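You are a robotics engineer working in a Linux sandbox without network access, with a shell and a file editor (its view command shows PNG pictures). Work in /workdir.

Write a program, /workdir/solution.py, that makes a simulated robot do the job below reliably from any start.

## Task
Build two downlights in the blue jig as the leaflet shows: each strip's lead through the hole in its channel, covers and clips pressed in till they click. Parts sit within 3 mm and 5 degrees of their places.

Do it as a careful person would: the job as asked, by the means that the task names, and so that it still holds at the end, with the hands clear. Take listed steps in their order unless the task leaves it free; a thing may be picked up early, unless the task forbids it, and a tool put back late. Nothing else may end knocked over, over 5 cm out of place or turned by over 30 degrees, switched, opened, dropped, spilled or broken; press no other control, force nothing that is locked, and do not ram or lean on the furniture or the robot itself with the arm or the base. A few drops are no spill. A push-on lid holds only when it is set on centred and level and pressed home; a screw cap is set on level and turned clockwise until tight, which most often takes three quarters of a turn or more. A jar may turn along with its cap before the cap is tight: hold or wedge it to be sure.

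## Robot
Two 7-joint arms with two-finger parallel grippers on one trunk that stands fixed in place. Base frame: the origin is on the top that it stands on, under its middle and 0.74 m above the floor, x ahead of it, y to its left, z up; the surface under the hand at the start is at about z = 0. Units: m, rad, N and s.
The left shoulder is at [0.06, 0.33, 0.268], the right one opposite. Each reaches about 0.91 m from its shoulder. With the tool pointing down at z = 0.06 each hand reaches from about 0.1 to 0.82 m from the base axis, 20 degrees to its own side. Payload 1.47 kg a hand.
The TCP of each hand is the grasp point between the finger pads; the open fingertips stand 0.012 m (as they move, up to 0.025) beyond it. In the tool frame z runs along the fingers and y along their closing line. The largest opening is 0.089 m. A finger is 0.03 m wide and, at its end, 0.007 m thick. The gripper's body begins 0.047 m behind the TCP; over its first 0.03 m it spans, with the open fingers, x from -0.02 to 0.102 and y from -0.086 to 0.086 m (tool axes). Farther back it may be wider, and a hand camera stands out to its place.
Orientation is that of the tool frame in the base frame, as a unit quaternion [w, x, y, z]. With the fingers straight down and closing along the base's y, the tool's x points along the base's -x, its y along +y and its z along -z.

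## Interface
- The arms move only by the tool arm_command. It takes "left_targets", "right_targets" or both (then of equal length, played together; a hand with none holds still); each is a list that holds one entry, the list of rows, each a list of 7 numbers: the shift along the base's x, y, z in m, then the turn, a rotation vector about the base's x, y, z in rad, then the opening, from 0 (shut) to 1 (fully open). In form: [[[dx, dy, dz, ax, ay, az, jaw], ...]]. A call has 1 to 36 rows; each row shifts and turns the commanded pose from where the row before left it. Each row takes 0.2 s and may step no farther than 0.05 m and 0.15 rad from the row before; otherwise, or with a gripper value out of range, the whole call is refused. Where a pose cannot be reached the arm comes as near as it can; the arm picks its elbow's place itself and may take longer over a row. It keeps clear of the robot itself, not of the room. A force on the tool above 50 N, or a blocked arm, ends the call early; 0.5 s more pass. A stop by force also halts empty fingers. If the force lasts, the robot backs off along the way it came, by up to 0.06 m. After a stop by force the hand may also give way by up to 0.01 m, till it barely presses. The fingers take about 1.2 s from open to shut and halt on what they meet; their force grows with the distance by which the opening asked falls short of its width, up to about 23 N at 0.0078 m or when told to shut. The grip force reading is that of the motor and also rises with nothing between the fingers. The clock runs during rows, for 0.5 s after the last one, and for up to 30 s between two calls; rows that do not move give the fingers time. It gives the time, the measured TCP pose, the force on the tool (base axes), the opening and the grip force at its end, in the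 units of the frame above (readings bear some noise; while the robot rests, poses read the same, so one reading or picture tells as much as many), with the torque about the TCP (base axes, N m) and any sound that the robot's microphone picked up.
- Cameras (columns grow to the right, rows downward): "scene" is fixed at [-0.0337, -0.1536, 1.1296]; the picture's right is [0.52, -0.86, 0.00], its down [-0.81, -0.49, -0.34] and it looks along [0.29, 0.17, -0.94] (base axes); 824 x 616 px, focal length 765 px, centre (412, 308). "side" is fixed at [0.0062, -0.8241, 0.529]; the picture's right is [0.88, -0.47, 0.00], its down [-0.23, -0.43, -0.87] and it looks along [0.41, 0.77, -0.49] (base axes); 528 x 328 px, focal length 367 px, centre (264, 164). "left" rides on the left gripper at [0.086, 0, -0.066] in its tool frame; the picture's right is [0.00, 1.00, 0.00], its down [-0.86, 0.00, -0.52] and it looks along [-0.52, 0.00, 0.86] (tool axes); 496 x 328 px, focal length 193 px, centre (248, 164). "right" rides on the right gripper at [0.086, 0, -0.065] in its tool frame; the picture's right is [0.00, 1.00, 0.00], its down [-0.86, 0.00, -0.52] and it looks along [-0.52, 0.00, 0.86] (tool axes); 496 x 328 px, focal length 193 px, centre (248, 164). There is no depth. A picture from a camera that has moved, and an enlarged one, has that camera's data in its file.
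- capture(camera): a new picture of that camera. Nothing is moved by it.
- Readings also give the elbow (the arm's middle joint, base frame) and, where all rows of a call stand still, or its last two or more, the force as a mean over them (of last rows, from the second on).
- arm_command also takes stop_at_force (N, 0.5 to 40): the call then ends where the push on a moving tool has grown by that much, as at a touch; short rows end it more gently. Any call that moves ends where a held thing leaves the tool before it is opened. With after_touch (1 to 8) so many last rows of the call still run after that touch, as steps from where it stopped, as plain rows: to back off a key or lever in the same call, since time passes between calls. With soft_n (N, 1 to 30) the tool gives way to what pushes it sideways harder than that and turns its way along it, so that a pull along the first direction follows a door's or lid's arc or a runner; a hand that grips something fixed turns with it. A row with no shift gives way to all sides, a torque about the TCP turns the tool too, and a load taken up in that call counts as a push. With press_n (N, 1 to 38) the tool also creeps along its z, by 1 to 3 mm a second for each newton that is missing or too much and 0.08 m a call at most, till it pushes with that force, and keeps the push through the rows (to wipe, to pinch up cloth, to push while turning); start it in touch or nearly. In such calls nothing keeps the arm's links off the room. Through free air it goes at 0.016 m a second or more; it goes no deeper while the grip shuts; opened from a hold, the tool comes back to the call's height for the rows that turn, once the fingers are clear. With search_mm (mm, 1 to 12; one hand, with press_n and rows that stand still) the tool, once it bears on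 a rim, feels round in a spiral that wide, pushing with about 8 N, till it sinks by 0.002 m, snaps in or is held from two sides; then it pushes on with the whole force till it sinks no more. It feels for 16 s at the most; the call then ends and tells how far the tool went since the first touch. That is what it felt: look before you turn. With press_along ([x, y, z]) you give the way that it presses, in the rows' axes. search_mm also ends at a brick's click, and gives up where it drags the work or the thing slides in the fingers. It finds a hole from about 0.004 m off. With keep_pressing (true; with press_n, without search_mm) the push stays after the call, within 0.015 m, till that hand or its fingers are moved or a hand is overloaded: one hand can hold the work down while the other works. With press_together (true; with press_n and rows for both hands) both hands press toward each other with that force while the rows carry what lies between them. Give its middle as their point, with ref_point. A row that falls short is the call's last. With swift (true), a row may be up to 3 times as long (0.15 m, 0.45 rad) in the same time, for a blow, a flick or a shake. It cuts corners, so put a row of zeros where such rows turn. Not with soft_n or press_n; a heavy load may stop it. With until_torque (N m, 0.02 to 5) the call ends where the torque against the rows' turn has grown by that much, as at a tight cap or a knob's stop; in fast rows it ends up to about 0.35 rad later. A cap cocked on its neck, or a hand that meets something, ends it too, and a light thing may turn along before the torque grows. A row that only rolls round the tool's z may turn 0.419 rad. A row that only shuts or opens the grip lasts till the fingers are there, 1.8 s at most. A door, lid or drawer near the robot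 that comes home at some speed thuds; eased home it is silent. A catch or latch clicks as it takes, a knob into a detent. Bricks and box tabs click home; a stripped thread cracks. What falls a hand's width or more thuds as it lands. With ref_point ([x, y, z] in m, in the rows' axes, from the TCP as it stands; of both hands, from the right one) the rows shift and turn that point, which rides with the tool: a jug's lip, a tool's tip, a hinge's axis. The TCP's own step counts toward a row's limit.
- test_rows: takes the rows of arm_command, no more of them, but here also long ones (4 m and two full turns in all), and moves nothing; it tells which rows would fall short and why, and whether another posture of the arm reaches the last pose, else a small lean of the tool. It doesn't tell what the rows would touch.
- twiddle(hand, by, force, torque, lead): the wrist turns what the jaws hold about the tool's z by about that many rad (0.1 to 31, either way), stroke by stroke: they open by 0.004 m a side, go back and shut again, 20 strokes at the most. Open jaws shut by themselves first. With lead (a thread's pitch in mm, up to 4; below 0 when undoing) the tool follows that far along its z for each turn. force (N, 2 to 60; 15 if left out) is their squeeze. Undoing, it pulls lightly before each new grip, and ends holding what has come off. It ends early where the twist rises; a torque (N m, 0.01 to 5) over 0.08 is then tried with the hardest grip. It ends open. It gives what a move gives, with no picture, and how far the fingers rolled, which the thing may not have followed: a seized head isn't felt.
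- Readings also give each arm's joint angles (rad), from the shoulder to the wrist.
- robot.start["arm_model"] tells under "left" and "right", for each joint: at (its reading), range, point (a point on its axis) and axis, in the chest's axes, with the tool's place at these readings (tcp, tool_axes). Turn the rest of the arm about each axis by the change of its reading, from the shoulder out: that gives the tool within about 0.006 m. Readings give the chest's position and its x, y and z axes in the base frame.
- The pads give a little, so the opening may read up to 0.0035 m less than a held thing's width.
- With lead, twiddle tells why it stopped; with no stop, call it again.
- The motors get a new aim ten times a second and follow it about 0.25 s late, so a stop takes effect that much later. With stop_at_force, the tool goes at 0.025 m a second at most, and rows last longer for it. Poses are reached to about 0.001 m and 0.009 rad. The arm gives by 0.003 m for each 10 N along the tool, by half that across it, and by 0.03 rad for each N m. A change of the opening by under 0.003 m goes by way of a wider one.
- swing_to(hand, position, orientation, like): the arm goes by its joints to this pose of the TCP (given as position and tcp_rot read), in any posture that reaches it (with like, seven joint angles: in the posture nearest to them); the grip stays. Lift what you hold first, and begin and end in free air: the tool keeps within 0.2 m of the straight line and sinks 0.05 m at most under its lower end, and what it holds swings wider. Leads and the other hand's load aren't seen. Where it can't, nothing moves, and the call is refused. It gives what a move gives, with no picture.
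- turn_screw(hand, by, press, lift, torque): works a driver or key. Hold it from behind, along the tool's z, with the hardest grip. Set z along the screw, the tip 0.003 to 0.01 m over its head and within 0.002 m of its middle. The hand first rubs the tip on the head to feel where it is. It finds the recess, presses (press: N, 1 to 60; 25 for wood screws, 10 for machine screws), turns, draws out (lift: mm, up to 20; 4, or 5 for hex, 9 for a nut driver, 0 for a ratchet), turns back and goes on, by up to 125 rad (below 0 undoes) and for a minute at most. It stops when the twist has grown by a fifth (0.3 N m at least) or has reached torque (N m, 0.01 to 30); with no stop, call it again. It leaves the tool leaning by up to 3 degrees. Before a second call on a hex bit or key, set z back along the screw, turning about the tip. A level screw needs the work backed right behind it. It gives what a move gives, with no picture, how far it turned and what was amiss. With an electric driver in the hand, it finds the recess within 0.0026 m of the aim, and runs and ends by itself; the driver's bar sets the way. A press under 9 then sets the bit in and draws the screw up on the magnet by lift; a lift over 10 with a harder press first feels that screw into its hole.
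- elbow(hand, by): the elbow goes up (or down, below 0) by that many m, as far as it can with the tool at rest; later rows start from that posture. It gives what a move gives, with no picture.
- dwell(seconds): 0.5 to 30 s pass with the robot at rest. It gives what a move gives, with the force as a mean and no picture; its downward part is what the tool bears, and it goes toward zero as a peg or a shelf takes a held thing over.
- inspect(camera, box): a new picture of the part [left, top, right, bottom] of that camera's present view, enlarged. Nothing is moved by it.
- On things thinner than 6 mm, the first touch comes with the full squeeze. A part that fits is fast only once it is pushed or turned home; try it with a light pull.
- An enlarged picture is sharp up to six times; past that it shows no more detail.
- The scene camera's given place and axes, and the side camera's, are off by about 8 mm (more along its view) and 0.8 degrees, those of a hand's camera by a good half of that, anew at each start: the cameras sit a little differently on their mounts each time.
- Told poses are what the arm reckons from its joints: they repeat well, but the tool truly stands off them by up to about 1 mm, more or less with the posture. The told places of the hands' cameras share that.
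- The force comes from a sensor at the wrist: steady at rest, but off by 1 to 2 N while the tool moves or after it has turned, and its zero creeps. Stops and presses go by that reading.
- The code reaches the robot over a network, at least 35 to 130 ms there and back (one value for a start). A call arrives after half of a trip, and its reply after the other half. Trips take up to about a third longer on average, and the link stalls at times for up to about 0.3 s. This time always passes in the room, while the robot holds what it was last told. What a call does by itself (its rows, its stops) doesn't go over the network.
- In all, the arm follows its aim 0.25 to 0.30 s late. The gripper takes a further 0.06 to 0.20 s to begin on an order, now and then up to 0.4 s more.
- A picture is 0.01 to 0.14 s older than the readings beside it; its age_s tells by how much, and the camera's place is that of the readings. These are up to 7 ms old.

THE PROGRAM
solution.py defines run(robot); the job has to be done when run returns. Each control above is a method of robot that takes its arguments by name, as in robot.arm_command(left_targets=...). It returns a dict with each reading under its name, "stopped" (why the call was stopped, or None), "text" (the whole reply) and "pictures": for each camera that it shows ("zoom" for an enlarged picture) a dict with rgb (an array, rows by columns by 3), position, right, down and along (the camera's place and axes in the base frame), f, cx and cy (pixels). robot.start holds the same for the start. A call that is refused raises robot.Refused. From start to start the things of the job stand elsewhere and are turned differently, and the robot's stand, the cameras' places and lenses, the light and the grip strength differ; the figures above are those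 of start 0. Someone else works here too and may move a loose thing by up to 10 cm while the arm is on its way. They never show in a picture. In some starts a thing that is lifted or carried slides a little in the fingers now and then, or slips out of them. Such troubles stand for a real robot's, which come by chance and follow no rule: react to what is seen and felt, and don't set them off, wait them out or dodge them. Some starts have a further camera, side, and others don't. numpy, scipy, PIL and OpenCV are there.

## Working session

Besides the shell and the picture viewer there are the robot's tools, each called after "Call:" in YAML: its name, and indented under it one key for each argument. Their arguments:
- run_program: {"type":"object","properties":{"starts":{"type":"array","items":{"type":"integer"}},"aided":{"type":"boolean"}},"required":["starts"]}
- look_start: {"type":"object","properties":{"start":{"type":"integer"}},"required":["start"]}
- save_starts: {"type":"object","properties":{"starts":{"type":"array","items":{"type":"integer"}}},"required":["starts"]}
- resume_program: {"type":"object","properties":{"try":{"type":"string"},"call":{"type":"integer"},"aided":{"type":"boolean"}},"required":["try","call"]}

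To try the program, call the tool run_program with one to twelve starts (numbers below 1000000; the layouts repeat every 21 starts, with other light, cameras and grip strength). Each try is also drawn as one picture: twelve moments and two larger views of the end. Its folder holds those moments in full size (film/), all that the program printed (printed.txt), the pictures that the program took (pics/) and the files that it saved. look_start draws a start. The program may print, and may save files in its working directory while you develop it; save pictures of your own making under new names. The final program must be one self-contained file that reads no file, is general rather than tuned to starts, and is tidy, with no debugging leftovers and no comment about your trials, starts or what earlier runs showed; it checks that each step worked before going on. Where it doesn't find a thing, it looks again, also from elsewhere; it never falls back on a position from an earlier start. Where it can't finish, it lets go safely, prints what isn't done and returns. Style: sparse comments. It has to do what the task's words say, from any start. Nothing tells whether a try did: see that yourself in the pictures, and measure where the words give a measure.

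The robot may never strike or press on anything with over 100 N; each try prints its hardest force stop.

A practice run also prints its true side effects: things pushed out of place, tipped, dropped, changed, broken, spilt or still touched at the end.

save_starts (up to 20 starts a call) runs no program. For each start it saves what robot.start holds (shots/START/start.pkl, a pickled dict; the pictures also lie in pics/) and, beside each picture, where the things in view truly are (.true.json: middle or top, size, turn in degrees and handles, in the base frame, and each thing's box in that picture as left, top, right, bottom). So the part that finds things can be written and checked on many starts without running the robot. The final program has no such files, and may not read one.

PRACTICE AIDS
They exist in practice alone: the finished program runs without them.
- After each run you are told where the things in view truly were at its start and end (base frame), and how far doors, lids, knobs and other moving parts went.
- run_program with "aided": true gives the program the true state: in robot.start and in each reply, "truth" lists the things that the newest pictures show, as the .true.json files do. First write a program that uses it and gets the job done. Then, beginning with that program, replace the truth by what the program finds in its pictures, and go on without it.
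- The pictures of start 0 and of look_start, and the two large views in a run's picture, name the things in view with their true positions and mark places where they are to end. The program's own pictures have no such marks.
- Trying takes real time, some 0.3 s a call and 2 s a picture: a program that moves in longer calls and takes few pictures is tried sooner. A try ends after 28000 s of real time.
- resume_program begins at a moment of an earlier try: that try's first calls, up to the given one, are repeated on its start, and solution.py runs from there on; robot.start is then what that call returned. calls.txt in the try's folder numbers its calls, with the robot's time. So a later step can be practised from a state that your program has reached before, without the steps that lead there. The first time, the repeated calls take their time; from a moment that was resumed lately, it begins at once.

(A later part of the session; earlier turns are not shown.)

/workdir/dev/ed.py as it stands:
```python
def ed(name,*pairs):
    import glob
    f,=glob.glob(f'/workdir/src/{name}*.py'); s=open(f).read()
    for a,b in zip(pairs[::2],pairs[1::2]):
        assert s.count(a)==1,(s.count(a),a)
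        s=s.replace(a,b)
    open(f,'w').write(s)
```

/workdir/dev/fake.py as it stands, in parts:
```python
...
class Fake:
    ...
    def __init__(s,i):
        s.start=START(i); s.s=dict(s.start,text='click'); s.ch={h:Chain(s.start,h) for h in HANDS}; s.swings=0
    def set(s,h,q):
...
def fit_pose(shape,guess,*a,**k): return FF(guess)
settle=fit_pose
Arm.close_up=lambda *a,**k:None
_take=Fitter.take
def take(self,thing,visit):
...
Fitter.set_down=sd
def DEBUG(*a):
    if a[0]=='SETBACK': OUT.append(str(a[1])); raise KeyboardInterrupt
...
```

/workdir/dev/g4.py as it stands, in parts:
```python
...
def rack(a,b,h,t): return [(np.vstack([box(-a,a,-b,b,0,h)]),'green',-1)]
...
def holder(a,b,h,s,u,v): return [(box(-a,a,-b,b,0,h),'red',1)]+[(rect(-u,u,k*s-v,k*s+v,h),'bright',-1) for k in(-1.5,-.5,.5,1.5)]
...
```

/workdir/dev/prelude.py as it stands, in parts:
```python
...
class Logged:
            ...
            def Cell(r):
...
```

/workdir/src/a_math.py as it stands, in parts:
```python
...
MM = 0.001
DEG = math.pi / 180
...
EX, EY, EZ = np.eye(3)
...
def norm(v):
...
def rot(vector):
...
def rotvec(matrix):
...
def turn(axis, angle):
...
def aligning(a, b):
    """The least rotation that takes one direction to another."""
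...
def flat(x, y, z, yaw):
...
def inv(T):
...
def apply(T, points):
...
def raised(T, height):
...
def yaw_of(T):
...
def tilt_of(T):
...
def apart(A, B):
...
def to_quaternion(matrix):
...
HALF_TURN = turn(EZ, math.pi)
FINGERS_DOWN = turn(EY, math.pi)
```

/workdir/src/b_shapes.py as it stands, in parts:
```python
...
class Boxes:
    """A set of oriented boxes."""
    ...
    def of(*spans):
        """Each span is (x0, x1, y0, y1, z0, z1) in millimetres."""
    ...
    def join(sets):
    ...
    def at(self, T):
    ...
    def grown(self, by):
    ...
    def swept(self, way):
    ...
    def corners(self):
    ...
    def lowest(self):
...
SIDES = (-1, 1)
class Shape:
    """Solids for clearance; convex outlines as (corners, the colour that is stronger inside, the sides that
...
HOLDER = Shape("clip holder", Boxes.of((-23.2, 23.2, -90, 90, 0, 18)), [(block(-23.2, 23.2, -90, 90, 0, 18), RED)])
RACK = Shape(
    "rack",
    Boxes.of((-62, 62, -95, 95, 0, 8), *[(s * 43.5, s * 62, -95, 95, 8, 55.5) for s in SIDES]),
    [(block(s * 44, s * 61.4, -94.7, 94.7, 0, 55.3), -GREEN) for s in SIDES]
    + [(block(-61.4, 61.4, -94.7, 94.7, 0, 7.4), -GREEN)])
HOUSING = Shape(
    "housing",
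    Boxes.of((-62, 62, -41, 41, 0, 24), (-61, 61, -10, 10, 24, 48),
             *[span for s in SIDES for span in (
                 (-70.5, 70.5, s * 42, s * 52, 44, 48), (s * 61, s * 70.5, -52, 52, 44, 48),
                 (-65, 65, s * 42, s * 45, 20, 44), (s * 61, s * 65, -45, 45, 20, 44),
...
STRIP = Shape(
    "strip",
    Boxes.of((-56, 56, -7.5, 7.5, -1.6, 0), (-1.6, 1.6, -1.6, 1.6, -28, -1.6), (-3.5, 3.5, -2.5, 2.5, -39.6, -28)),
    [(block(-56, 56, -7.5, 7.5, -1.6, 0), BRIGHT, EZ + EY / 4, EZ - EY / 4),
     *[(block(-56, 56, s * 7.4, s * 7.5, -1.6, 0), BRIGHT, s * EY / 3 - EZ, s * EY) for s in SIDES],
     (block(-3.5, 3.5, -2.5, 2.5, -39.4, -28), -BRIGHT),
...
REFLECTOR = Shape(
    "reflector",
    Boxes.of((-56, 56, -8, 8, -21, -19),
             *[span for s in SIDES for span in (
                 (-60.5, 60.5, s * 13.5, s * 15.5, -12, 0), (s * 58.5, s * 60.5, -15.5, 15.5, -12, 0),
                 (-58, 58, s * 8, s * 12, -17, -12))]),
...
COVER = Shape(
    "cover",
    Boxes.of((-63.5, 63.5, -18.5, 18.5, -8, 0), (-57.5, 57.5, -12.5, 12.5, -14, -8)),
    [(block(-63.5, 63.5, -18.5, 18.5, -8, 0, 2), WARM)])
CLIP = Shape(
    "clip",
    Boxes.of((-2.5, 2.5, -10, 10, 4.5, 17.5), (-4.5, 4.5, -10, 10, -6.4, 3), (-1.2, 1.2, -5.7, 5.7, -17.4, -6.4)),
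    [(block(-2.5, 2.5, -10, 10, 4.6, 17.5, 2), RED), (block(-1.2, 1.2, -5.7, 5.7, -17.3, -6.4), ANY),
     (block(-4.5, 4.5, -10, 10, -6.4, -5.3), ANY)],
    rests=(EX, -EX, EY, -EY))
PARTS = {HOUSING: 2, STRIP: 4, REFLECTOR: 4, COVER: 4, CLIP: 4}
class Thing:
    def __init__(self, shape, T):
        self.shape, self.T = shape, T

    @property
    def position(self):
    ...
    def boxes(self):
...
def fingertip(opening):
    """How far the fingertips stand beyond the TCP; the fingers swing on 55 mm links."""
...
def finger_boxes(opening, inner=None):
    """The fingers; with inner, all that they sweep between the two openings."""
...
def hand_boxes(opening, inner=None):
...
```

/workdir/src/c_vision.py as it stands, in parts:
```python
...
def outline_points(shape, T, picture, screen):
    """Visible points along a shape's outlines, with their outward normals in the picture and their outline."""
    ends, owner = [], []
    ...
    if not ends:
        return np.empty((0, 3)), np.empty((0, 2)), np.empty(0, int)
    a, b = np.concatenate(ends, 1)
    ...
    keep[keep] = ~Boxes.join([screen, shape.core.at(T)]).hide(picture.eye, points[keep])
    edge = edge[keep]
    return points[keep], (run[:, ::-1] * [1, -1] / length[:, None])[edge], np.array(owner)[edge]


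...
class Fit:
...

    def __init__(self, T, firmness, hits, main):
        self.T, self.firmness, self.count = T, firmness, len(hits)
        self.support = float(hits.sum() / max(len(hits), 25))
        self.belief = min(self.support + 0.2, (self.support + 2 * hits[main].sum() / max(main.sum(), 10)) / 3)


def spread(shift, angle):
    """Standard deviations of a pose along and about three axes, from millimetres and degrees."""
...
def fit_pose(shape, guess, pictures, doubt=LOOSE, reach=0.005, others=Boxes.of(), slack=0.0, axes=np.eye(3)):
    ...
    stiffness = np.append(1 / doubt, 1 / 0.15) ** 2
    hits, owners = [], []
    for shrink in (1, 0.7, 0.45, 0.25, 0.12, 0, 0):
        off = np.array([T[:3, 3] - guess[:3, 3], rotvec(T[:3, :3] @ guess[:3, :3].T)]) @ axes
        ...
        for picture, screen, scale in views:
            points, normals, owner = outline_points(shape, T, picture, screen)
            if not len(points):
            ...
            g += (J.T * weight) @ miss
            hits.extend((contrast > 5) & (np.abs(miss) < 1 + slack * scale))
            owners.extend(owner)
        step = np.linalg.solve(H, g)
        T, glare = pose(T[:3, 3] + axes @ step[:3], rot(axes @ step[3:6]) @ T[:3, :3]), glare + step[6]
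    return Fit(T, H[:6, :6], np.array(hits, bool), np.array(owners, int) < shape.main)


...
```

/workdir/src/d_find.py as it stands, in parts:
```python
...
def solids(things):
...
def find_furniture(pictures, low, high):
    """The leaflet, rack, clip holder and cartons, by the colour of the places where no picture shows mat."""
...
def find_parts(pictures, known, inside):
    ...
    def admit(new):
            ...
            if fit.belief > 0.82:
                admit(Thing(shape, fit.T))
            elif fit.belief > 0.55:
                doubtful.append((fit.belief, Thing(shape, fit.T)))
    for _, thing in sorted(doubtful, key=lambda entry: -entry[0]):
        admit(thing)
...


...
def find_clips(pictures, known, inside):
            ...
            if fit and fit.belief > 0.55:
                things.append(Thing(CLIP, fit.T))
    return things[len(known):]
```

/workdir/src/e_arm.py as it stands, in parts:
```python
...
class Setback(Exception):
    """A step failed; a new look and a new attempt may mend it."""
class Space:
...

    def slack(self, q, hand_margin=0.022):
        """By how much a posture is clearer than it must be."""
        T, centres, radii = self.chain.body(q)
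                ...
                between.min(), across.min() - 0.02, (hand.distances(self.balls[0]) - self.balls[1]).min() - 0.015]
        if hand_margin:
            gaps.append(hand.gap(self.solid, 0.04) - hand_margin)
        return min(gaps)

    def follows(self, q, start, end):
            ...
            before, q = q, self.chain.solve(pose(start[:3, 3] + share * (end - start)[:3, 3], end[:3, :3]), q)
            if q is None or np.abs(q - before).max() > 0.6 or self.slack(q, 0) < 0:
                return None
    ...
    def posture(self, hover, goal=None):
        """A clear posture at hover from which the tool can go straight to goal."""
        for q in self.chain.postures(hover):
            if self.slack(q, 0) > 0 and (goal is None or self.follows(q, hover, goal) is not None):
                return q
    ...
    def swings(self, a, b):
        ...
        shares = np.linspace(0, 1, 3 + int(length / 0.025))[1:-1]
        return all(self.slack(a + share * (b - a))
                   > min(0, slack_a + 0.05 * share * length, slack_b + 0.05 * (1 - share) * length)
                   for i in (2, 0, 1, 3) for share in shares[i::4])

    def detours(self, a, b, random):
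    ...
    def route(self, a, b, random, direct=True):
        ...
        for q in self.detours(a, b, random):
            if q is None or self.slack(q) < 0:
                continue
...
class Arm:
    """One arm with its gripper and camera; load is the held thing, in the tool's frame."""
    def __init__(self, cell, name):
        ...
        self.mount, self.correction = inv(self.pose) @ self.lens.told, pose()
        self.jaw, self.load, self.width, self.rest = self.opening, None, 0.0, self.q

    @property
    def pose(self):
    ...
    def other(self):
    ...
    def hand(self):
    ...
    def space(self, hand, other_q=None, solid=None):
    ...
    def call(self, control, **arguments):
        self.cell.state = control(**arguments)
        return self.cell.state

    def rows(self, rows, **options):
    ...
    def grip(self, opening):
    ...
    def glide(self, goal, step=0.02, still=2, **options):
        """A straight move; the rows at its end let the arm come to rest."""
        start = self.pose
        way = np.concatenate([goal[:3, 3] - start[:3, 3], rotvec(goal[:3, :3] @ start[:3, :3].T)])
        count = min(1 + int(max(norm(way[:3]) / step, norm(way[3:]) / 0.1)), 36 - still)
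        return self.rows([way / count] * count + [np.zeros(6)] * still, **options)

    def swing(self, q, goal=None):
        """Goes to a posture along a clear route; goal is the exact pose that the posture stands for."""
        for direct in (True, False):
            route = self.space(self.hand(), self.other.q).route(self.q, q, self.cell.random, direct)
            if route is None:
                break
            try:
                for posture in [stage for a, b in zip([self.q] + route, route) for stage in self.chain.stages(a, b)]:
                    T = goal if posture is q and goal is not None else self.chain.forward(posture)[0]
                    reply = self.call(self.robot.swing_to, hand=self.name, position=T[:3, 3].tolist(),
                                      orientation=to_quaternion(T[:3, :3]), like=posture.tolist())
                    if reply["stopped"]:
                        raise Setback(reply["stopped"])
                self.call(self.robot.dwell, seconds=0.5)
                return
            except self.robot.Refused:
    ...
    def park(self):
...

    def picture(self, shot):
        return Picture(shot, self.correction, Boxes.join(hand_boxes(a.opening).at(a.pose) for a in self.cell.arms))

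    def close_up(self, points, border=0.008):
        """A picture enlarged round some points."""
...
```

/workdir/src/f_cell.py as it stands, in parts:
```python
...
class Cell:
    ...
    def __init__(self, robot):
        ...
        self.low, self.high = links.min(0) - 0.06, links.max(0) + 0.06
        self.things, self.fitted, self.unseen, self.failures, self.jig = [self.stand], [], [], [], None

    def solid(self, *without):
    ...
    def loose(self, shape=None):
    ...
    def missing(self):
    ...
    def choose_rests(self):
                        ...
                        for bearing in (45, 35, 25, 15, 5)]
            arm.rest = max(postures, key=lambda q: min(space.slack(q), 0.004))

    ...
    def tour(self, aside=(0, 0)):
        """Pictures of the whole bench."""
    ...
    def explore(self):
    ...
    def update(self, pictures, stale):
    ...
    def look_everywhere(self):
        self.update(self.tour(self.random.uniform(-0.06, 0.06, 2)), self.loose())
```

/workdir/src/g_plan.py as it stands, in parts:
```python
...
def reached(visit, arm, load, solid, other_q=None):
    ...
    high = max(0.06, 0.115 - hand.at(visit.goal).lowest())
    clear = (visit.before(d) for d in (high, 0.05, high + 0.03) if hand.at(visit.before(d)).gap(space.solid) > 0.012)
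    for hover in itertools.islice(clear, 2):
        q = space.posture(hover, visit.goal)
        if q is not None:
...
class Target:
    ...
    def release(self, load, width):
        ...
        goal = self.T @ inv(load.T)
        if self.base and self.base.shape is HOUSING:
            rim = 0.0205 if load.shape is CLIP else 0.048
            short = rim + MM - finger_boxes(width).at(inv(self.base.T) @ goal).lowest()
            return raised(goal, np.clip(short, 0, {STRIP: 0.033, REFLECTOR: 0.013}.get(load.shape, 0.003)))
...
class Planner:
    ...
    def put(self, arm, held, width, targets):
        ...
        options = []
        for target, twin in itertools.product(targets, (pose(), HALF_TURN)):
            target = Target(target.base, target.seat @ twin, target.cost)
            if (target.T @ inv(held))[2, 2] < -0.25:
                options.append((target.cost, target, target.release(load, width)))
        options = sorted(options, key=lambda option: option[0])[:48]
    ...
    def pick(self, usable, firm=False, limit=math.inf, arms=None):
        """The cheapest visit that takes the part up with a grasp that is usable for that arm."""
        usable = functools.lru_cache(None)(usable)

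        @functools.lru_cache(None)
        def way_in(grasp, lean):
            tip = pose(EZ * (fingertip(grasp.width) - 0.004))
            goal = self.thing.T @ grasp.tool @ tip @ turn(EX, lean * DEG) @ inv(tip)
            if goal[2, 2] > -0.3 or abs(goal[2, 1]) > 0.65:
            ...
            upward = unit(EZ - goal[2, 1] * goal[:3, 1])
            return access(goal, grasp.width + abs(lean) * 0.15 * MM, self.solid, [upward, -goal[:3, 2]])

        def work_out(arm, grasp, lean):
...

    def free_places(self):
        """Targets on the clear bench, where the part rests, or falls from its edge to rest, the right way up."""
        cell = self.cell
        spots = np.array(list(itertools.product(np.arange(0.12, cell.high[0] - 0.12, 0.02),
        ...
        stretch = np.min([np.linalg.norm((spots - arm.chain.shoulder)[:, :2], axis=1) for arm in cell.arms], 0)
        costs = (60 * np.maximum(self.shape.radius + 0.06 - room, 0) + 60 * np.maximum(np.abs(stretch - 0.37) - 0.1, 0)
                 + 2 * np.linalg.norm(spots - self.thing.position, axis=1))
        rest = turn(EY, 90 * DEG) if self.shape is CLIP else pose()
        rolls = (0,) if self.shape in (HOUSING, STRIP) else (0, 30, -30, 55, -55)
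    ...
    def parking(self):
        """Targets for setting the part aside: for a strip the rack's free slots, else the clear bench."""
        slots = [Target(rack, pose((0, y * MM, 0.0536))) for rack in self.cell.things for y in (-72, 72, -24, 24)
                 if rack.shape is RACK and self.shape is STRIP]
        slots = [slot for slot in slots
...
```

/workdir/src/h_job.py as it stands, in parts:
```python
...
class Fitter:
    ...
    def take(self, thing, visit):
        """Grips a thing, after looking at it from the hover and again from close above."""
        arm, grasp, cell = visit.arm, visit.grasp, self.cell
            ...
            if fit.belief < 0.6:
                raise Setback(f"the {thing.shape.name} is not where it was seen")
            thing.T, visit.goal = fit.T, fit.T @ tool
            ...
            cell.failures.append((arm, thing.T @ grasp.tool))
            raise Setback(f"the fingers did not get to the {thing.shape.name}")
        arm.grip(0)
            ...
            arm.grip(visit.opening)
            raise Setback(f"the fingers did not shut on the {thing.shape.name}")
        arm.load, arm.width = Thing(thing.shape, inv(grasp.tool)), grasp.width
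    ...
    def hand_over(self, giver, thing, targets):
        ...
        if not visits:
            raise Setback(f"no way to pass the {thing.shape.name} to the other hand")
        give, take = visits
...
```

```bash
cd /workdir
cat > /tmp/e.py <<'E'
import sys,re; sys.path.insert(0,'dev')
from ed import ed
ed('b_','''    def __init__(self, shape, T):
        self.shape, self.T = shape, T
''','''    def __init__(self, shape, T, belief=1.0):
        self.shape, self.T, self.belief = shape, T, belief
''',"Boxes.of((-56, 56, -8, 8, -21, -19),","Boxes.of((-56, 56, -8, 8, -21.5, -19),")
ed('c_','''        return np.empty((0, 3)), np.empty((0, 2)), np.empty(0, int)''','''        return np.empty((0, 3)), np.empty((0, 2)), np.empty(0, int), np.empty(0)''',
'''    """Visible points along a shape's outlines, with their outward normals in the picture and their outline."""''',
'''    """Visible points along a shape's outlines; their outward normals in the picture, outline and vote."""''',
"np.array(owner)[edge]\n","np.array(owner)[edge], votes\n",
"    edge = edge[keep]\n","    edge = edge[keep]\n    votes = np.maximum(count[edge], 5) ** -0.5\n",
'''    def __init__(self, T, firmness, hits, main):
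        self.T, self.firmness, self.count = T, firmness, len(hits)
        self.support = float(hits.sum() / max(len(hits), 25))
        self.belief = min(self.support + 0.2, (self.support + 2 * hits[main].sum() / max(main.sum(), 10)) / 3)
''','''    def __init__(self, T, firmness, points):
        def share(chosen, least):
            return sum(hit * vote for hit, vote, _ in chosen) / sum((vote for _, vote, _ in chosen), 1e-9) * min(
                len(chosen) / least, 1)

        self.T, self.firmness, self.count, self.support = T, firmness, len(points), share(points, 25)
        self.belief = min(self.support + 0.2, (self.support + 2 * share([p for p in points if p[2]], 10)) / 3)
''','''    hits, owners = [], []
    for shrink''','''    judged = []
    for shrink''',"        hits, owners = [], []\n","        judged = []\n",
"points, normals, owner = outline","points, normals, owner, votes = outline",
'''            hits.extend((contrast > 5) & (np.abs(miss) < 1 + slack * scale))
            owners.extend(owner)
''','''            hits = (contrast > 5) & (np.abs(miss) < 1 + slack * scale)
            judged += zip(hits.tolist(), votes.tolist(), (owner < shape.main).tolist())
''',"np.array(hits, bool), np.array(owners, int) < shape.main)","judged)")
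ed('d_',"admit(Thing(shape, fit.T))","admit(Thing(shape, fit.T, fit.belief))",
"doubtful.append((fit.belief, Thing(shape, fit.T)))","doubtful.append(Thing(shape, fit.T, fit.belief))",
"for _, thing in sorted(doubtful, key=lambda entry: -entry[0]):","for thing in sorted(doubtful, key=lambda thing: -thing.belief):",
"things.append(Thing(CLIP, fit.T))","things.append(Thing(CLIP, fit.T, fit.belief))")
ed('e_','''    def slack(self, q, hand_margin=0.022):
        """By how much a posture is clearer than it must be."""''','''    def slack(self, q, travelling=True):
        """By how much a posture is clearer than it must be, in several respects."""''',
'''        if hand_margin:
            gaps.append(hand.gap(self.solid, 0.04) - hand_margin)
        return min(gaps)''','''        if travelling:
            gaps += [hand.gap(self.solid, 0.04) - 0.022, hand.lowest() - 0.075]
        return np.array(gaps)''',
"self.slack(q, 0) < 0","self.slack(q, False).min() < 0","self.slack(q, 0) > 0","self.slack(q, False).min() > 0","self.slack(q) < 0","self.slack(q).min() < 0",
'''        return all(self.slack(a + share * (b - a))
                   > min(0, slack_a + 0.05 * share * length, slack_b + 0.05 * (1 - share) * length)
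                   for i in (2, 0, 1, 3) for share in shares[i::4])
''','''        for share in np.concatenate([shares[i::4] for i in (2, 0, 1, 3)]):
            need = np.minimum(slack_a + 0.05 * share * length, slack_b + 0.05 * (1 - share) * length)
            if (self.slack(a + share * (b - a)) < np.minimum(need, 0)).any():
                return False
        return True
''',
"        self.jaw, self.load, self.width, self.rest = self.opening, None, 0.0, self.q\n",
"        self.jaw, self.load, self.width = self.opening, None, 0.0\n        self.rest, self.hover, self.strain = self.q, None, np.zeros(3)\n",
'''        self.cell.state = control(**arguments)
        return self.cell.state
''','''        """Makes a call, listens for clicks and notices a lost load; returns why the call was stopped, if it was."""
        cell = self.cell
        cell.state = control(**arguments)
        stopped = cell.state["stopped"] or ""
        cell.clicked |= any(sound in str(cell.state.get("heard")) for sound in ("snap", "click"))
        if self.load and ("held thing" in stopped or self.opening < max(self.width - 0.005, 0.4 * self.width)):
            cell.to_check.append(self.pose[:3, 3])
            lost, self.load = self.load, None
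            raise Setback(f"the {lost.shape.name} slipped out of its grip")
        return stopped
''','''        start = self.pose
        way = np.concatenate([goal[:3, 3] - start[:3, 3], rotvec(goal[:3, :3] @ start[:3, :3].T)])
        count = min(1 + int(max(norm(way[:3]) / step, norm(way[3:]) / 0.1)), 36 - still)
        return self.rows([way / count] * count + [np.zeros(6)] * still, **options)
''','''        start, self.strain = pose(self.strain) @ self.pose, np.zeros(3)
        way = np.concatenate([goal[:3, 3] - start[:3, 3], rotvec(goal[:3, :3] @ start[:3, :3].T)])
        count = min(1 + int(max(norm(way[:3]) / step, norm(way[3:]) / 0.1)), 36 - still)
        stopped = self.rows([way / count] * count + [np.zeros(6)] * still, **options)
        if not stopped and apart(goal, self.pose)[0] > 0.002:
            self.strain = (goal - self.pose)[:3, 3]
        return stopped
''',
'''        for direct in (True, False):
''','''        self.hover, self.strain = None, np.zeros(3)
        for direct in (True, False, False):
''','''            if route is None:
                break
''','''            if route is None:
                continue
''',
'''                    reply = self.call(self.robot.swing_to, hand=self.name, position=T[:3, 3].tolist(),
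                                      orientation=to_quaternion(T[:3, :3]), like=posture.tolist())
                    if reply["stopped"]:
                        raise Setback(reply["stopped"])
                self.call(self.robot.dwell, seconds=0.5)
''','''                    stopped = self.call(self.robot.swing_to, hand=self.name, position=T[:3, 3].tolist(),
                                        orientation=to_quaternion(T[:3, :3]), like=posture.tolist())
                    if stopped:
                        raise Setback(stopped)
                self.call(self.robot.dwell, seconds=0.5)
                self.hover = self.pose
''',
'''    def picture(self, shot):
''','''    def picture(self, shot):
        """The camera's place is reckoned from the tool's, so that the two always agree."""
        shot = dict(shot, position=apply(self.pose, self.mount[:3, 3]))
''')
ed('f_',"min(space.slack(q), 0.004)","min(*space.slack(q), 0.004)",
"        self.things, self.fitted, self.unseen, self.failures, self.jig = [self.stand], [], [], [], None\n",
"        self.things, self.fitted, self.unseen, self.jig = [self.stand], [], [], None\n        self.failures, self.to_check, self.clicked = [], [], False\n",
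'''        self.update(self.tour(self.random.uniform(-0.06, 0.06, 2)), self.loose())''','''        pictures = self.tour(self.random.uniform(-0.06, 0.06, 2))
        for new in find_furniture(pictures, self.low, self.high):
            if new.shape in (RACK, HOLDER):
                self.things = [thing for thing in self.things if thing.shape is not new.shape] + [new]
        self.update(pictures, self.loose())''')
ed('g_','''    clear = (visit.before(d) for d in (high, 0.05, high + 0.03) if hand.at(visit.before(d)).gap(space.solid) > 0.012)
''','''    clear = (visit.before(d) for d in (high, 0.05, high + 0.03) if hand.at(visit.before(d)).gap(space.solid) > 0.012
             and hand.at(visit.before(0.05)).swept(visit.back * (d - 0.05)).gap(space.solid, 0.002) > MM)
''','''        if self.base and self.base.shape is HOUSING:
            rim = 0.0205 if load.shape is CLIP else 0.048
            short = rim + MM - finger_boxes''','''        if self.base and self.base.shape is HOUSING and load.shape is not CLIP:
            short = 0.049 - finger_boxes''',
'''            return access(goal, grasp.width + abs(lean) * 0.15 * MM, self.solid, [upward, -goal[:3, 2]])
''','''            backs = sorted([upward, -goal[:3, 2]], key=snags)
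            visit = access(goal, grasp.width + abs(lean) * 0.15 * MM, self.solid, backs)
            if visit:
                visit.cost += 4 * snags(visit.back)
            return visit
''','''        usable = functools.lru_cache(None)(usable)
''','''        usable = functools.lru_cache(None)(usable)
        body, beside = self.thing.boxes, self.solid.near(self.thing.position, self.shape.radius + 0.05)

        def snags(back):
            return body.swept(back * 0.05).gap(beside, 0) < body.gap(beside, 0) - 0.002
''',
'''    def free_places(self):
        """Targets on the clear bench, where the part rests, or falls from its edge to rest, the right way up."""
''','''    def press(self):
        """A visit of shut fingertips to the top of the part."""
        def work_out(arm, goal):
            visit = access(goal, 0.0, self.solid, [EZ])
            return visit and reached(visit, arm, Boxes.of(), self.solid)

        top = apply(self.thing.T, EZ * self.shape.corners[:, 2].max()) + EZ * fingertip(0)
        return cheapest([(100 * abs(shift), arm, flat(*top, yaw_of(self.thing.T) + yaw * DEG) @ pose(EX * shift)
                          @ FINGERS_DOWN) for arm in self.cell.arms for yaw in (0, 180, 90, 270)
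                         for shift in (0, 0.008, -0.008)], work_out)

    def free_spots(self):
        """Clear places on the bench that the arms reach easily, with their costs."""
''')
s=open('src/g_plan.py').read()
i=s.index("        rest = turn(EY, 90 * DEG) if self.shape is CLIP else pose()")
s=s[:i]+'''        costs[room < 0.04] = math.inf
        for _ in range(6):
            best = costs.argmin()
            if costs[best] < math.inf:
                yield spots[best], costs[best]
            costs[np.linalg.norm(spots - spots[best], axis=1) < 0.1] = math.inf

    def on_bench(self, T, cost, body=None):
        """In a list, a target where the part, turned as in T, just touches the bench, if there is room."""
        body = body or self.shape.boxes
        T = raised(T, -body.at(T).lowest())
        return [Target(None, T, cost)] if body.at(raised(T, 0.016)).gap(self.solid) > 0.015 else []

    def parking(self, seats=None):
        """Targets where the part rests, or falls from its edge to rest, so that it can be taken up firmly again."""
        def ready(T):
            later = copy.copy(self)
            later.thing = Thing(self.shape, T)
            return later.move(seats, True, 3) if seats else later.pick(lambda arm, grasp: True, True, 3)

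        slots = [Target(rack, pose((0, y * MM, 0.0536))) for rack in self.cell.things for y in (-72, 72, -24, 24)
                 if rack.shape is RACK and self.shape is STRIP]
        targets = [slot for slot in slots
                   if STRIP.boxes.at(slot.T).gap(self.cell.others(self.thing, slot.base)) > 0.008]
        rest = turn(EY, 90 * DEG) if self.shape is CLIP else pose()
        rolls = (0,) if self.shape in (HOUSING, STRIP) else (0, 30, -30, 55, -55)
        for spot, cost in self.free_spots():
            for yaw in range(0, 360 if self.shape is CLIP else 180, 45):
                frame = flat(*spot, yaw * DEG)
                if any(ready(target.T) for target in self.on_bench(frame @ rest, 0)):
                    for roll in rolls:
                        targets += self.on_bench(frame @ turn(EX, roll * DEG) @ rest, 5 + cost + 0.03 * abs(roll))
            if len(targets) >= 8 * len(rolls):
                break
        return targets

    def anywhere(self, held, width):
        """Targets for laying the part on the bench however it is held."""
        body = Boxes.join([self.shape.boxes, finger_boxes(width).grown(2 * MM).at(inv(held))])
        return [target for spot, cost in self.free_spots() for yaw in (0, 60, -60, 120, -120)
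                for target in self.on_bench(flat(*spot, yaw * DEG) @ FINGERS_DOWN @ held, cost, body)]
'''
s=s.replace("np.maximum(np.abs(stretch - 0.37) - 0.1, 0)","np.maximum(np.abs(stretch - 0.39) - 0.1, 0)")
open('src/g_plan.py','w').write(s)
E
python3 /tmp/e.py
cat > src/h_hands.py <<'E'


# ---------------------------------------------------------------- taking, passing, setting down and pressing

# In mm: a part's seat in what takes it; how far above it the part is still clear; how far short of it it may stop.
SEATS = {HOUSING: (0, 65, 30), STRIP: (0, 26, 25.6), REFLECTOR: (0, 26, 47.3), COVER: (0, 26, 56), CLIP: (82, 0, 26.4)}
CLEAR_ABOVE = {HOUSING: 18, STRIP: 46, REFLECTOR: 28, COVER: 12, CLIP: 16}
STOP_SHORT = {HOUSING: 6, STRIP: 3.5, REFLECTOR: 9, COVER: 3, CLIP: 4}
NUDGES = ((0, 0), (0, 0), (2, 0), (-2, 0), (0, 1.5), (0, -1.5), (4, 0), (-4, 0))
SNAPPING = (COVER, CLIP)
UNMOVED = spread(0.1, 0.1)
SLID = spread((10, 0.1, 10), (0.1, 15, 0.1))
LEVEL = spread((20, 20, 0.05), (0.05, 0.05, 20))
TOUCH, BUMP = 3.5, 8


def locate_load(holder, picture, slack):
    """Fits a held part, which is taken to lie as it was gripped unless a slid pose fits clearly better."""
    def fit(shift, angle, doubt, reach):
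        pads = pose(EZ * (fingertip(holder.width) - 0.005))
        guess = holder.pose @ pads @ pose(np.multiply(shift, MM), rot(EY * angle * DEG)) @ inv(pads) @ holder.load.T
        return fit_pose(holder.load.shape, guess, [picture], doubt, reach, slack=slack, axes=holder.pose[:3, :3])

    kept = fit((0, 0, 0), 0, UNMOVED, 0.001)
    if kept.belief > 0.9:
        return kept
    slid = max((fit(shift, angle, SLID, 0.006) for shift, angle in (
        ((0, 0, 0), 0), ((0, 0, 4), 0), ((7, 0, 0), 0), ((-7, 0, 0), 0), ((0, 0, 0), 12), ((0, 0, 0), -12))),
        key=lambda fit: fit.belief)
    return slid if slid.belief > max(kept.belief + 0.12, 0.6) else kept


def check_load(arm):
    load = arm.load
    picture = arm.close_up(load.boxes.at(arm.pose).corners())
    fit = locate_load(arm, picture, 0.3 * MM)
    DEBUG("load", Thing(load.shape, arm.pose @ load.T), fit, picture, arm.pose)
    load.T = inv(arm.pose) @ fit.T


def sight(thing, arm, pictures):
    """Measures a thing that an arm is about to grip."""
    if arm.other.load:
        fit = locate_load(arm.other, pictures[-1], 0.7 * MM)
    else:
        reach = 0.007 / len(pictures)
        fit = settle(thing.shape, thing.T, pictures, arm.cell.others(thing).grown(-MM), reach, 0.25 * MM)
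    DEBUG("take", thing, fit, pictures[-1])
    if fit.belief < 0.75 * thing.belief and not arm.other.load:
        raise Setback(f"the {thing.shape.name} is not where it was seen")
    thing.T = fit.T


def take(thing, visit):
    """Grips a thing, after looking at it from the hover and again from close above."""
    arm, grasp, cell = visit.arm, visit.grasp, visit.arm.cell
    tool = inv(thing.T) @ visit.goal
    tips = finger_boxes(grasp.width).at(visit.goal).corners()
    depth = (thing.boxes.corners() @ visit.back).max() - (tips @ visit.back).min()

    def fail(why):
        cell.failures.append((arm, thing.T @ grasp.tool))
        arm.grip(visit.opening)
        raise Setback(f"the fingers {why} the {thing.shape.name}")

    arm.swing(visit.q, visit.hover)
    arm.grip(visit.opening)
    pictures = []
    for distance, step, still, force in ((min(depth + 0.012, 0.04), 0.005, 2, BUMP), (0, 0.003, 0, TOUCH)):
        pictures.append(arm.close_up(thing.boxes.corners()))
        sight(thing, arm, pictures)
        visit.goal = thing.T @ tool
        visit.goal = raised(visit.goal, max(MM - finger_boxes(grasp.width).at(visit.goal).lowest(), 0))
        if (hand_boxes(visit.opening, grasp.width).at(visit.goal).gap(cell.solid(thing)) < -MM
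                or apart(visit.goal, visit.hover)[1] > 15 * DEG):
            fail("have no room at")
        arm.glide(visit.before(distance), step, still, stop_at_force=force)
        if apart(arm.pose, visit.before(distance))[0] > 0.003:
            fail("did not get to")
    arm.grip(0)
    if not max(grasp.width - 0.004, 0.0007) < arm.opening < grasp.width + 0.003:
        fail("did not shut on")
    arm.load, arm.width = Thing(thing.shape, inv(grasp.tool)), grasp.width
    arm.load.T[[0, 2], 3] += (inv(arm.pose) @ thing.T - inv(tool))[[0, 2], 3]


def let_go(arm, opening):
    arm.load = None
    arm.grip(opening)


def pick_up(thing, visit):
    arm, cell = visit.arm, visit.arm.cell
    DEBUG("plan", thing, visit)
    cell.to_check, cell.clicked = [thing.position], False
    arm.other.park()
    take(thing, visit)
    if arm.glide(visit.before(0.02), 0.005, 0, stop_at_force=BUMP + 2):
        arm.glide(visit.goal, 0.003, 0, stop_at_force=TOUCH)
        let_go(arm, visit.opening)
        cell.failures.append((arm, thing.T @ visit.grasp.tool))
        raise Setback(f"the {thing.shape.name} is caught")
    cell.things.remove(thing)
    cell.to_check = []
    arm.glide(visit.hover)
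    check_load(arm)


def hand_over(giver, thing, targets):
    """Passes the held thing to the other arm, for setting it on one of the targets."""
    visits = Planner(giver.cell, thing).meeting(giver, giver.load.T, giver.width, targets)
    if not visits:
        raise Setback(f"no way to pass the {thing.shape.name} to the other hand")
    give, receive = visits
    giver.swing(give.q, give.hover)
    giver.glide(give.goal)
    thing.T = giver.pose @ giver.load.T
    receive.goal = thing.T @ receive.grasp.tool
    take(thing, receive)
    let_go(giver, give.opening)
    giver.glide(give.hover, 0.01, 0)
    giver.park()
    check_load(receive.arm)


def aim_at(visit, shape):
    """Measures the load and what is to take it, and returns how far above the goal the load is still clear."""
    arm, target, base = visit.arm, visit.target, visit.target.base
    check_load(arm)
    if base:
        picture = arm.close_up(base.boxes.corners())
        others = Boxes.join([arm.cell.others(base), arm.load.boxes.at(arm.pose)]).grown(1.5 * MM)
        fit = fit_pose(base.shape, base.T, [picture], LEVEL, 0.004, others, 0.15 * MM)
        DEBUG("base", base, fit, picture)
        if fit.support > 0.6:
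            base.T = fit.T
    visit.goal = target.release(arm.load, arm.width)
    if apart(visit.goal, visit.hover)[1] > 20 * DEG:
        raise Setback(f"the {shape.name} has turned in the fingers")
    return max(CLEAR_ABOVE[shape] * MM - (visit.goal @ arm.load.T - target.T)[2, 3], 0.005)


def lower(visit, shape):
    """Lowers the load till it is home, and tells whether it is. A clip is home only once it has clicked."""
    arm, cell = visit.arm, visit.arm.cell
    snaps = visit.target.base and shape in SNAPPING
    dropping = (visit.goal @ arm.load.T - visit.target.T)[2, 3] > 0.004
    beyond = 0.005 if snaps else 0 if dropping else 0.001
    arm.glide(visit.before(-beyond), 0.001 if snaps else 0.002, 0, stop_at_force=TOUCH)
    short = (arm.pose - visit.goal)[2, 3] / MM
    DEBUG("touch", (arm.pose - visit.goal)[:3, 3] / MM, cell.clicked)
    if snaps and not cell.clicked and abs(short) < STOP_SHORT[shape]:
        arm.glide(raised(arm.pose, -0.008), 0.001, 0, stop_at_force=BUMP)
    return cell.clicked or (short < STOP_SHORT[shape] and not (snaps and shape is CLIP))


def set_down(arm, thing, targets):
    """Sets the held thing on one of the targets, feeling round for it if need be, and sees where it has come."""
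    cell, shape = arm.cell, thing.shape
    visit = Planner(cell, thing).put(arm, arm.load.T, arm.width, targets)
    if not visit:
        raise Setback(f"no way to set the {shape.name} down")
    target = visit.target
    arm.swing(visit.q, visit.hover)
    cell.to_check.append(target.T[:3, 3])
    clear = aim_at(visit, shape)
    for x, y in NUDGES if target.base else NUDGES[:2]:
        if arm.glide(visit.before(clear), 0.005, stop_at_force=BUMP):
            break
        clear = aim_at(visit, shape)
        visit.goal = pose(target.T[:3, :3] @ [x, y, 0] * MM) @ visit.goal
        arm.glide(visit.before(clear), 0.005, 0, stop_at_force=BUMP)
        if lower(visit, shape):
            let_go(arm, visit.opening)
            break
    if arm.load:
        cell.failures.append((None, target.T))
        raise Setback(f"the {shape.name} did not go home")
    thing.T = target.T
    cell.things.append(thing)
    arm.glide(visit.before(0.02), 0.005, 0, stop_at_force=BUMP)
    arm.glide(visit.hover)
    picture, others = arm.close_up(thing.boxes.corners()), cell.others(thing).grown(-0.5 * MM)
    if target.base:
        fit = fit_pose(shape, thing.T, [picture], LEVEL, 0.003, others, 0.4 * MM)
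    else:
        fit = settle(shape, thing.T, [picture], others, 0.006, 0.3 * MM)
    DEBUG("placed", thing, fit, picture, target.T)
    if not cell.clicked:
        if fit.belief < (0.55 if target.base else 0.8):
            raise Setback(f"the {shape.name} is not seen where it was set down")
        thing.T, thing.belief = fit.T, fit.belief
    cell.to_check.pop()


def lay_down(arm):
    """Empties a hand over the clear bench; it may have caught its load again in an unknown way."""
    known = arm.load is not None
    if not known:
        arm.load, arm.width = Thing(Shape("part", Boxes.of((-60, 60, -25, 25, 10, 65))), pose()), arm.opening
    thing = Thing(arm.load.shape, arm.pose @ arm.load.T)
    planner = Planner(arm.cell, thing)
    visit = ((known and planner.put(arm, arm.load.T, arm.width, planner.parking(rack=False)))
             or planner.put(arm, arm.load.T, arm.width, planner.anywhere(arm.load.T, arm.width)))
    try:
        if visit:
            arm.other.park()
            arm.swing(visit.q, visit.hover)
    finally:
        above = arm.pose
        arm.load = None
        fall = min(hand_boxes(arm.opening).at(above).lowest() - 0.003, 0.2)
        arm.glide(visit.goal if visit and known and arm.hover is not None else raised(above, -fall), 0.004, 0,
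                  stop_at_force=TOUCH)
        arm.cell.to_check.append(arm.pose[:3, 3])
        arm.grip(arm.opening + 0.014)
        arm.glide(above)


def press(cell, thing):
    """Presses a seated cover or clip with the shut fingertips till it clicks."""
    visit = Planner(cell, thing).press()
    if not visit:
        raise Setback(f"no way to press the {thing.shape.name}")
    arm = visit.arm
    arm.other.park()
    arm.swing(visit.q, visit.hover)
    arm.grip(0)
    for along, force in ((0, 8), (30, 12), (-30, 12), (0, 25)) if thing.shape is COVER else ((0, 6), (0, 12)):
        goal = pose(thing.T[:3, 0] * along * MM) @ visit.goal
        if cell.clicked or arm.glide(raised(goal, 0.008), 0.005, 0, stop_at_force=BUMP):
            break
        arm.glide(raised(goal, -0.025), 0.001, 0, stop_at_force=force)
        DEBUG("pressed", (arm.pose - goal)[:3, 3] / MM, cell.clicked)
        arm.glide(raised(goal, 0.008), still=0)
    arm.glide(visit.hover)
E
rm src/h_job.py; cat > src/i_job.py <<'E'


# ---------------------------------------------------------------- the job

def sits_on(thing, seat):
    offset = (inv(seat.T) @ thing.T)[:3, 3]
    angle = min(apart(thing.T @ twin, seat.T)[1] for twin in (pose(), HALF_TURN))
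    return norm(offset[:2]) < 0.0032 and -0.005 < offset[2] < 0.003 and angle < (15 if thing.shape is CLIP else 6) * DEG


class Fitter:
    """Does the steps of the leaflet in their order."""

    def __init__(self, cell):
        self.cell = cell
        self.open_seats, self.pressed = {}, []

    def bring(self, thing, targets, firm=False, one_hand=True):
        """Brings a thing to one of the targets, with one hand or from hand to hand; tells if there was a way."""
        planner = Planner(self.cell, thing)
        visit = one_hand and planner.move(targets, firm)
        if visit:
            pick_up(thing, visit)
            set_down(visit.arm, thing, targets)
            return True
        visit = planner.pick(lambda arm, grasp: planner.meeting(arm, inv(grasp.tool), grasp.width, targets))
        if visit:
            pick_up(thing, visit)
            hand_over(visit.arm, thing, targets)
            set_down(visit.arm.other, thing, targets)
        return bool(visit)

    def set_aside(self, thing, seats=None):
        """Moves a thing to where it rests the right way up with room round it, or else just into the clear."""
        planner = Planner(self.cell, thing)
        if self.bring(thing, planner.parking(seats)):
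            return True
        visit = planner.pick(lambda arm, grasp: True)
        if visit:
            pick_up(thing, visit)
            lay_down(visit.arm)
        return bool(visit)

    def in_the_way(self, shape):
        """Loose things that lie over the open seats, or that the housings would shut in; the highest first."""
        room = Boxes.join(shape.boxes.at(seat.T) for seat in self.open_seats[shape])
        for thing in sorted(self.cell.loose(), key=lambda thing: -thing.position[2]):
            gap = thing.boxes.gap(room.swept(EZ * 0.05), 0.06)
            if gap < 0.006 or (shape is HOUSING and thing.shape is not HOUSING and gap < 0.03
                               and not Planner(self.cell, thing, room).pick(lambda arm, grasp: True, limit=4)):
                yield thing

    def secure(self, thing, seat):
        """Counts a thing on its seat as fitted, after pressing it if it has yet to click."""
        cell = self.cell
        if thing.shape in SNAPPING and not cell.clicked:
            cell.to_check = [thing.position]
            self.pressed.append(seat)
            press(cell, thing)
            if not cell.clicked:
                raise Setback(f"the {thing.shape.name} did not click")
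            cell.to_check = []
        cell.clicked = False
        cell.fitted.append(thing)
        self.open_seats[thing.shape].remove(seat)

    def advance(self, shape):
        """Does the next thing toward fitting a part of that shape."""
        cell, seats = self.cell, self.open_seats[shape]
        for thing, seat in itertools.product(cell.loose(shape), seats):
            if sits_on(thing, seat) and (cell.clicked or self.pressed.count(seat) < 2):
                return self.secure(thing, seat)
        candidates = cell.loose(shape)
        for thing in self.in_the_way(shape):
            if thing.shape is shape and Planner(cell, thing).pick(lambda arm, grasp: True):
                candidates = [thing]
                break
            if self.set_aside(thing):
                return None
        best = None
        for thing in candidates:
            visit = Planner(cell, thing).move(seats, True, best[1].cost if best else 5)
            best = (thing, visit) if visit else best
        if best:
            pick_up(*best)
            return set_down(best[1].arm, best[0], seats)
        for thing in candidates:
            on_its_side = shape is STRIP and tilt_of(thing.T) > 40 * DEG
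            if (on_its_side and self.bring(thing, seats, one_hand=False)) or self.set_aside(thing, seats):
                return None
        near = solids(candidates)
        for thing in sorted(cell.loose(), key=lambda thing: thing.boxes.gap(near, 0.04)):
            if thing not in candidates and thing.boxes.gap(near, 0.04) < 0.03 and self.set_aside(thing):
                return None
        cell.to_check = [thing.position for thing in candidates]
        raise Setback(f"no {shape.name} can be taken")

    def free_hands(self):
        """Draws both hands back and lays down what they hold."""
        arms = sorted(self.cell.arms, key=lambda arm: arm.load is not None)
        for arm in arms:
            if arm.hover is not None and apart(arm.pose, arm.hover)[0] > 0.005:
                arm.glide(arm.hover, 0.005, stop_at_force=2 * BUMP)
        for arm in arms:
            if arm.jaw == 0:
                arm.call(self.cell.robot.dwell, seconds=1)
                if arm.opening > 0.0007:
                    lay_down(arm)

    def take_stock(self, shape):
        """Looks at the places where something may have changed, and everywhere if a part is missing then."""
        cell, seen = self.cell, []
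        while cell.to_check:
            point = cell.to_check.pop()
            if all(norm((point - other)[:2]) > 0.08 for other in seen):
                seen.append(point)
                cell.look_round(point)
        if cell.missing() and (seen or not cell.loose(shape)):
            cell.look_everywhere()

    def fit_all(self, shape):
        cell = self.cell
        bases = [cell.jig] if shape is HOUSING else [thing for thing in cell.fitted if thing.shape is HOUSING]
        seats = self.open_seats.setdefault(
            shape, [Target(base, pose(np.array(SEATS[shape]) * [s, s, 1] * MM)) for base in bases for s in SIDES])
        for _ in range(30):
            if not seats:
                break
            DEBUG("checkpoint", self)
            try:
                self.free_hands()
                self.take_stock(shape)
                self.advance(shape)
            except Setback as setback:
                DEBUG("SETBACK", setback)
        return not seats

    def build(self):
        self.cell.explore()
        DEBUG("explored", self.cell)
        return all(self.fit_all(shape) for shape in PARTS)


def run(robot):
    cell = Cell(robot)
    print("done" if Fitter(cell).build() else "not done")
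    for arm in cell.arms:
        arm.park()
E
cat > /tmp/e.py <<'E'
import sys,re; sys.path.insert(0,'dev')
from ed import ed
ed('g_',"def parking(self, seats=None):","def parking(self, seats=None, rack=True):",
'''        slots = [Target(rack, pose((0, y * MM, 0.0536))) for rack in self.cell.things for y in (-72, 72, -24, 24)
                 if rack.shape is RACK and self.shape is STRIP]''','''        slots = [Target(base, pose((0, y * MM, 0.0536))) for base in self.cell.things for y in (-72, 72, -24, 24)
                 if rack and base.shape is RACK and self.shape is STRIP]''',
'''        for target, twin in itertools.product(targets, (pose(), HALF_TURN)):
            target = Target(target.base, target.seat @ twin, target.cost)
''','''        for target, twin in itertools.product(targets, (pose(), HALF_TURN)):
            shunned = self.cell.shunned(None, target.T) + self.cell.shunned(None, target.T @ HALF_TURN)
            target = Target(target.base, target.seat @ twin, target.cost + shunned)
''')
s=open('dev/fake.py').read()
a=s.index('_take=Fitter.take'); b=s.index('def DEBUG')
s=s[:a]+'''_take=take
def take(thing,visit):
    visit.arm.robot.w[visit.arm.name]=visit.grasp.width
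    OUT.append(f"{thing.shape.name[:2]}{visit.arm.name[0].upper()}{visit.cost:.1f}"+('' if visit.grasp.firm else f'w{visit.grasp.width*1000:.0f}')); _take(thing,visit)
_lower=lower
def lower(visit,shape):
    _lower(visit,shape); b=visit.target.base
    visit.arm.cell.clicked=bool(b and shape in SNAPPING)
    if not b or b.shape is RACK: OUT[-1]+='>aside'
    if not b:
        T=visit.target.T; up=max((T[:3,:3]@u for u in shape.rests[:2 if shape is CLIP else 1]),key=lambda u:u[2]); T=pose(T[:3,3],aligning(up,EZ)@T[:3,:3]); visit.target.seat=raised(T,-shape.boxes.at(T).lowest())
    return True
'''+s[b:]
s=s.replace("text='click'","text='',stopped=None")
open('dev/fake.py','w').write(s)
E
python3 /tmp/e.py;  timeout 560 python3 dev/fake.py 2>&1 | tail -40 | cut -c1-400
```

```text
0 73 s 76 stR0.0>aside stL4.0w2 stR0.6>aside clR1.2>aside clL2.0w20>aside hoL0.1 hoL0.5 stR0.0 stL0.1 stL0.2 stL3.1w15>aside stL0.0 reL0.1 reR0.1 reL0.2 reR2.1 coL0.1 coR0.1 coR0.1 coR2.6 clL1.1w20>aside clR0.5 clR0.4>aside clR0.4 no way to set the clip down
2 89 s 75 stL0.0>aside clL2.3w20>aside hoL0.0 hoR0.1 stL0.0 stL0.0 stL0.1 stL0.1 reL0.0 reR0.1 reR0.1 reR0.4 coR0.0 coR0.0 coR0.1 coR2.1 clL0.4 clR3.1w20>aside clL0.9 clR1.1w20>aside clR0.9 no clip can be taken
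4 86 s 51 stR0.0>aside hoL0.0 hoL0.1 stL0.0 stL0.1 stL0.1 stL0.8 reL0.0 reL0.1 reL1.4 reR2.1 coR0.0 coR0.0 coR0.1 coR2.5 clR4.6w35>aside clR0.7 clL3.5w20>aside clL0.9 clL1.1w20>aside clL0.4 no clip can be taken
5 64 s 71 stL0.1>aside clL9.8w35>aside hoL0.1 hoL0.6 stL0.0 stL0.0 stL0.0 stL4.0w7 stR0.7 reL0.1 reL0.1 reR0.4 reL1.5 coR0.0 coR0.0 coR0.1 coL0.1 clL0.3 clR1.1w20>aside clR0.3 clL2.0w20>aside clL0.5 clL1.3w20>aside clL0.4
Traceback (most recent call last):
  File "/workdir/dev/fake.py", line 44, in <module>
    try: Fitter(c).build()
         ~~~~~~~~~~~~~~~^^
  File "/workdir/src/i_job.py", line 141, in build
    return all(self.fit_all(shape) for shape in PARTS)
  File "/workdir/src/i_job.py", line 141, in <genexpr>
    return all(self.fit_all(shape) for shape in PARTS)
               ~~~~~~~~~~~~^^^^^^^
  File "/workdir/src/i_job.py", line 132, in fit_all
    self.take_stock(shape)
    ~~~~~~~~~~~~~~~^^^^^^^
  File "/workdir/src/i_job.py", line 117, in take_stock
    cell.look_round(point)
    ~~~~~~~~~~~~~~~^^^^^^^
  File "/workdir/src/f_cell.py", line 162, in look_round
    for picture in self.overview(*point[:2], 0.3, (0.09 * math.cos(a), 0.09 * math.sin(a)))]
                   ~~~~~~~~~~~~~^^^^^^^^^^^^^^^^^^^^^^^^^^^^^^^^^^^^^^^^^^^^^^^^^^^^^^^^^^^
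  File "/workdir/src/f_cell.py", line 90, in overview
    return [arm.panorama()] if arm else []
            ~~~~~~~~~~~~^^
  File "/workdir/src/e_arm.py", line 196, in panorama
    tiles = [[self.shot([u, v, u + w, v + h]) for u in (0, w)] for v in (0, h)]
              ~~~~~~~~~^^^^^^^^^^^^^^^^^^^^^^
  File "/workdir/src/e_arm.py", line 177, in shot
    return self.robot.inspect(camera=self.name, box=[float(v) for v in box])["pictures"]["zoom"]
           ^^^^^^^^^^^^^^^^^^
AttributeError: 'Fake' object has no attribute 'inspect'
```

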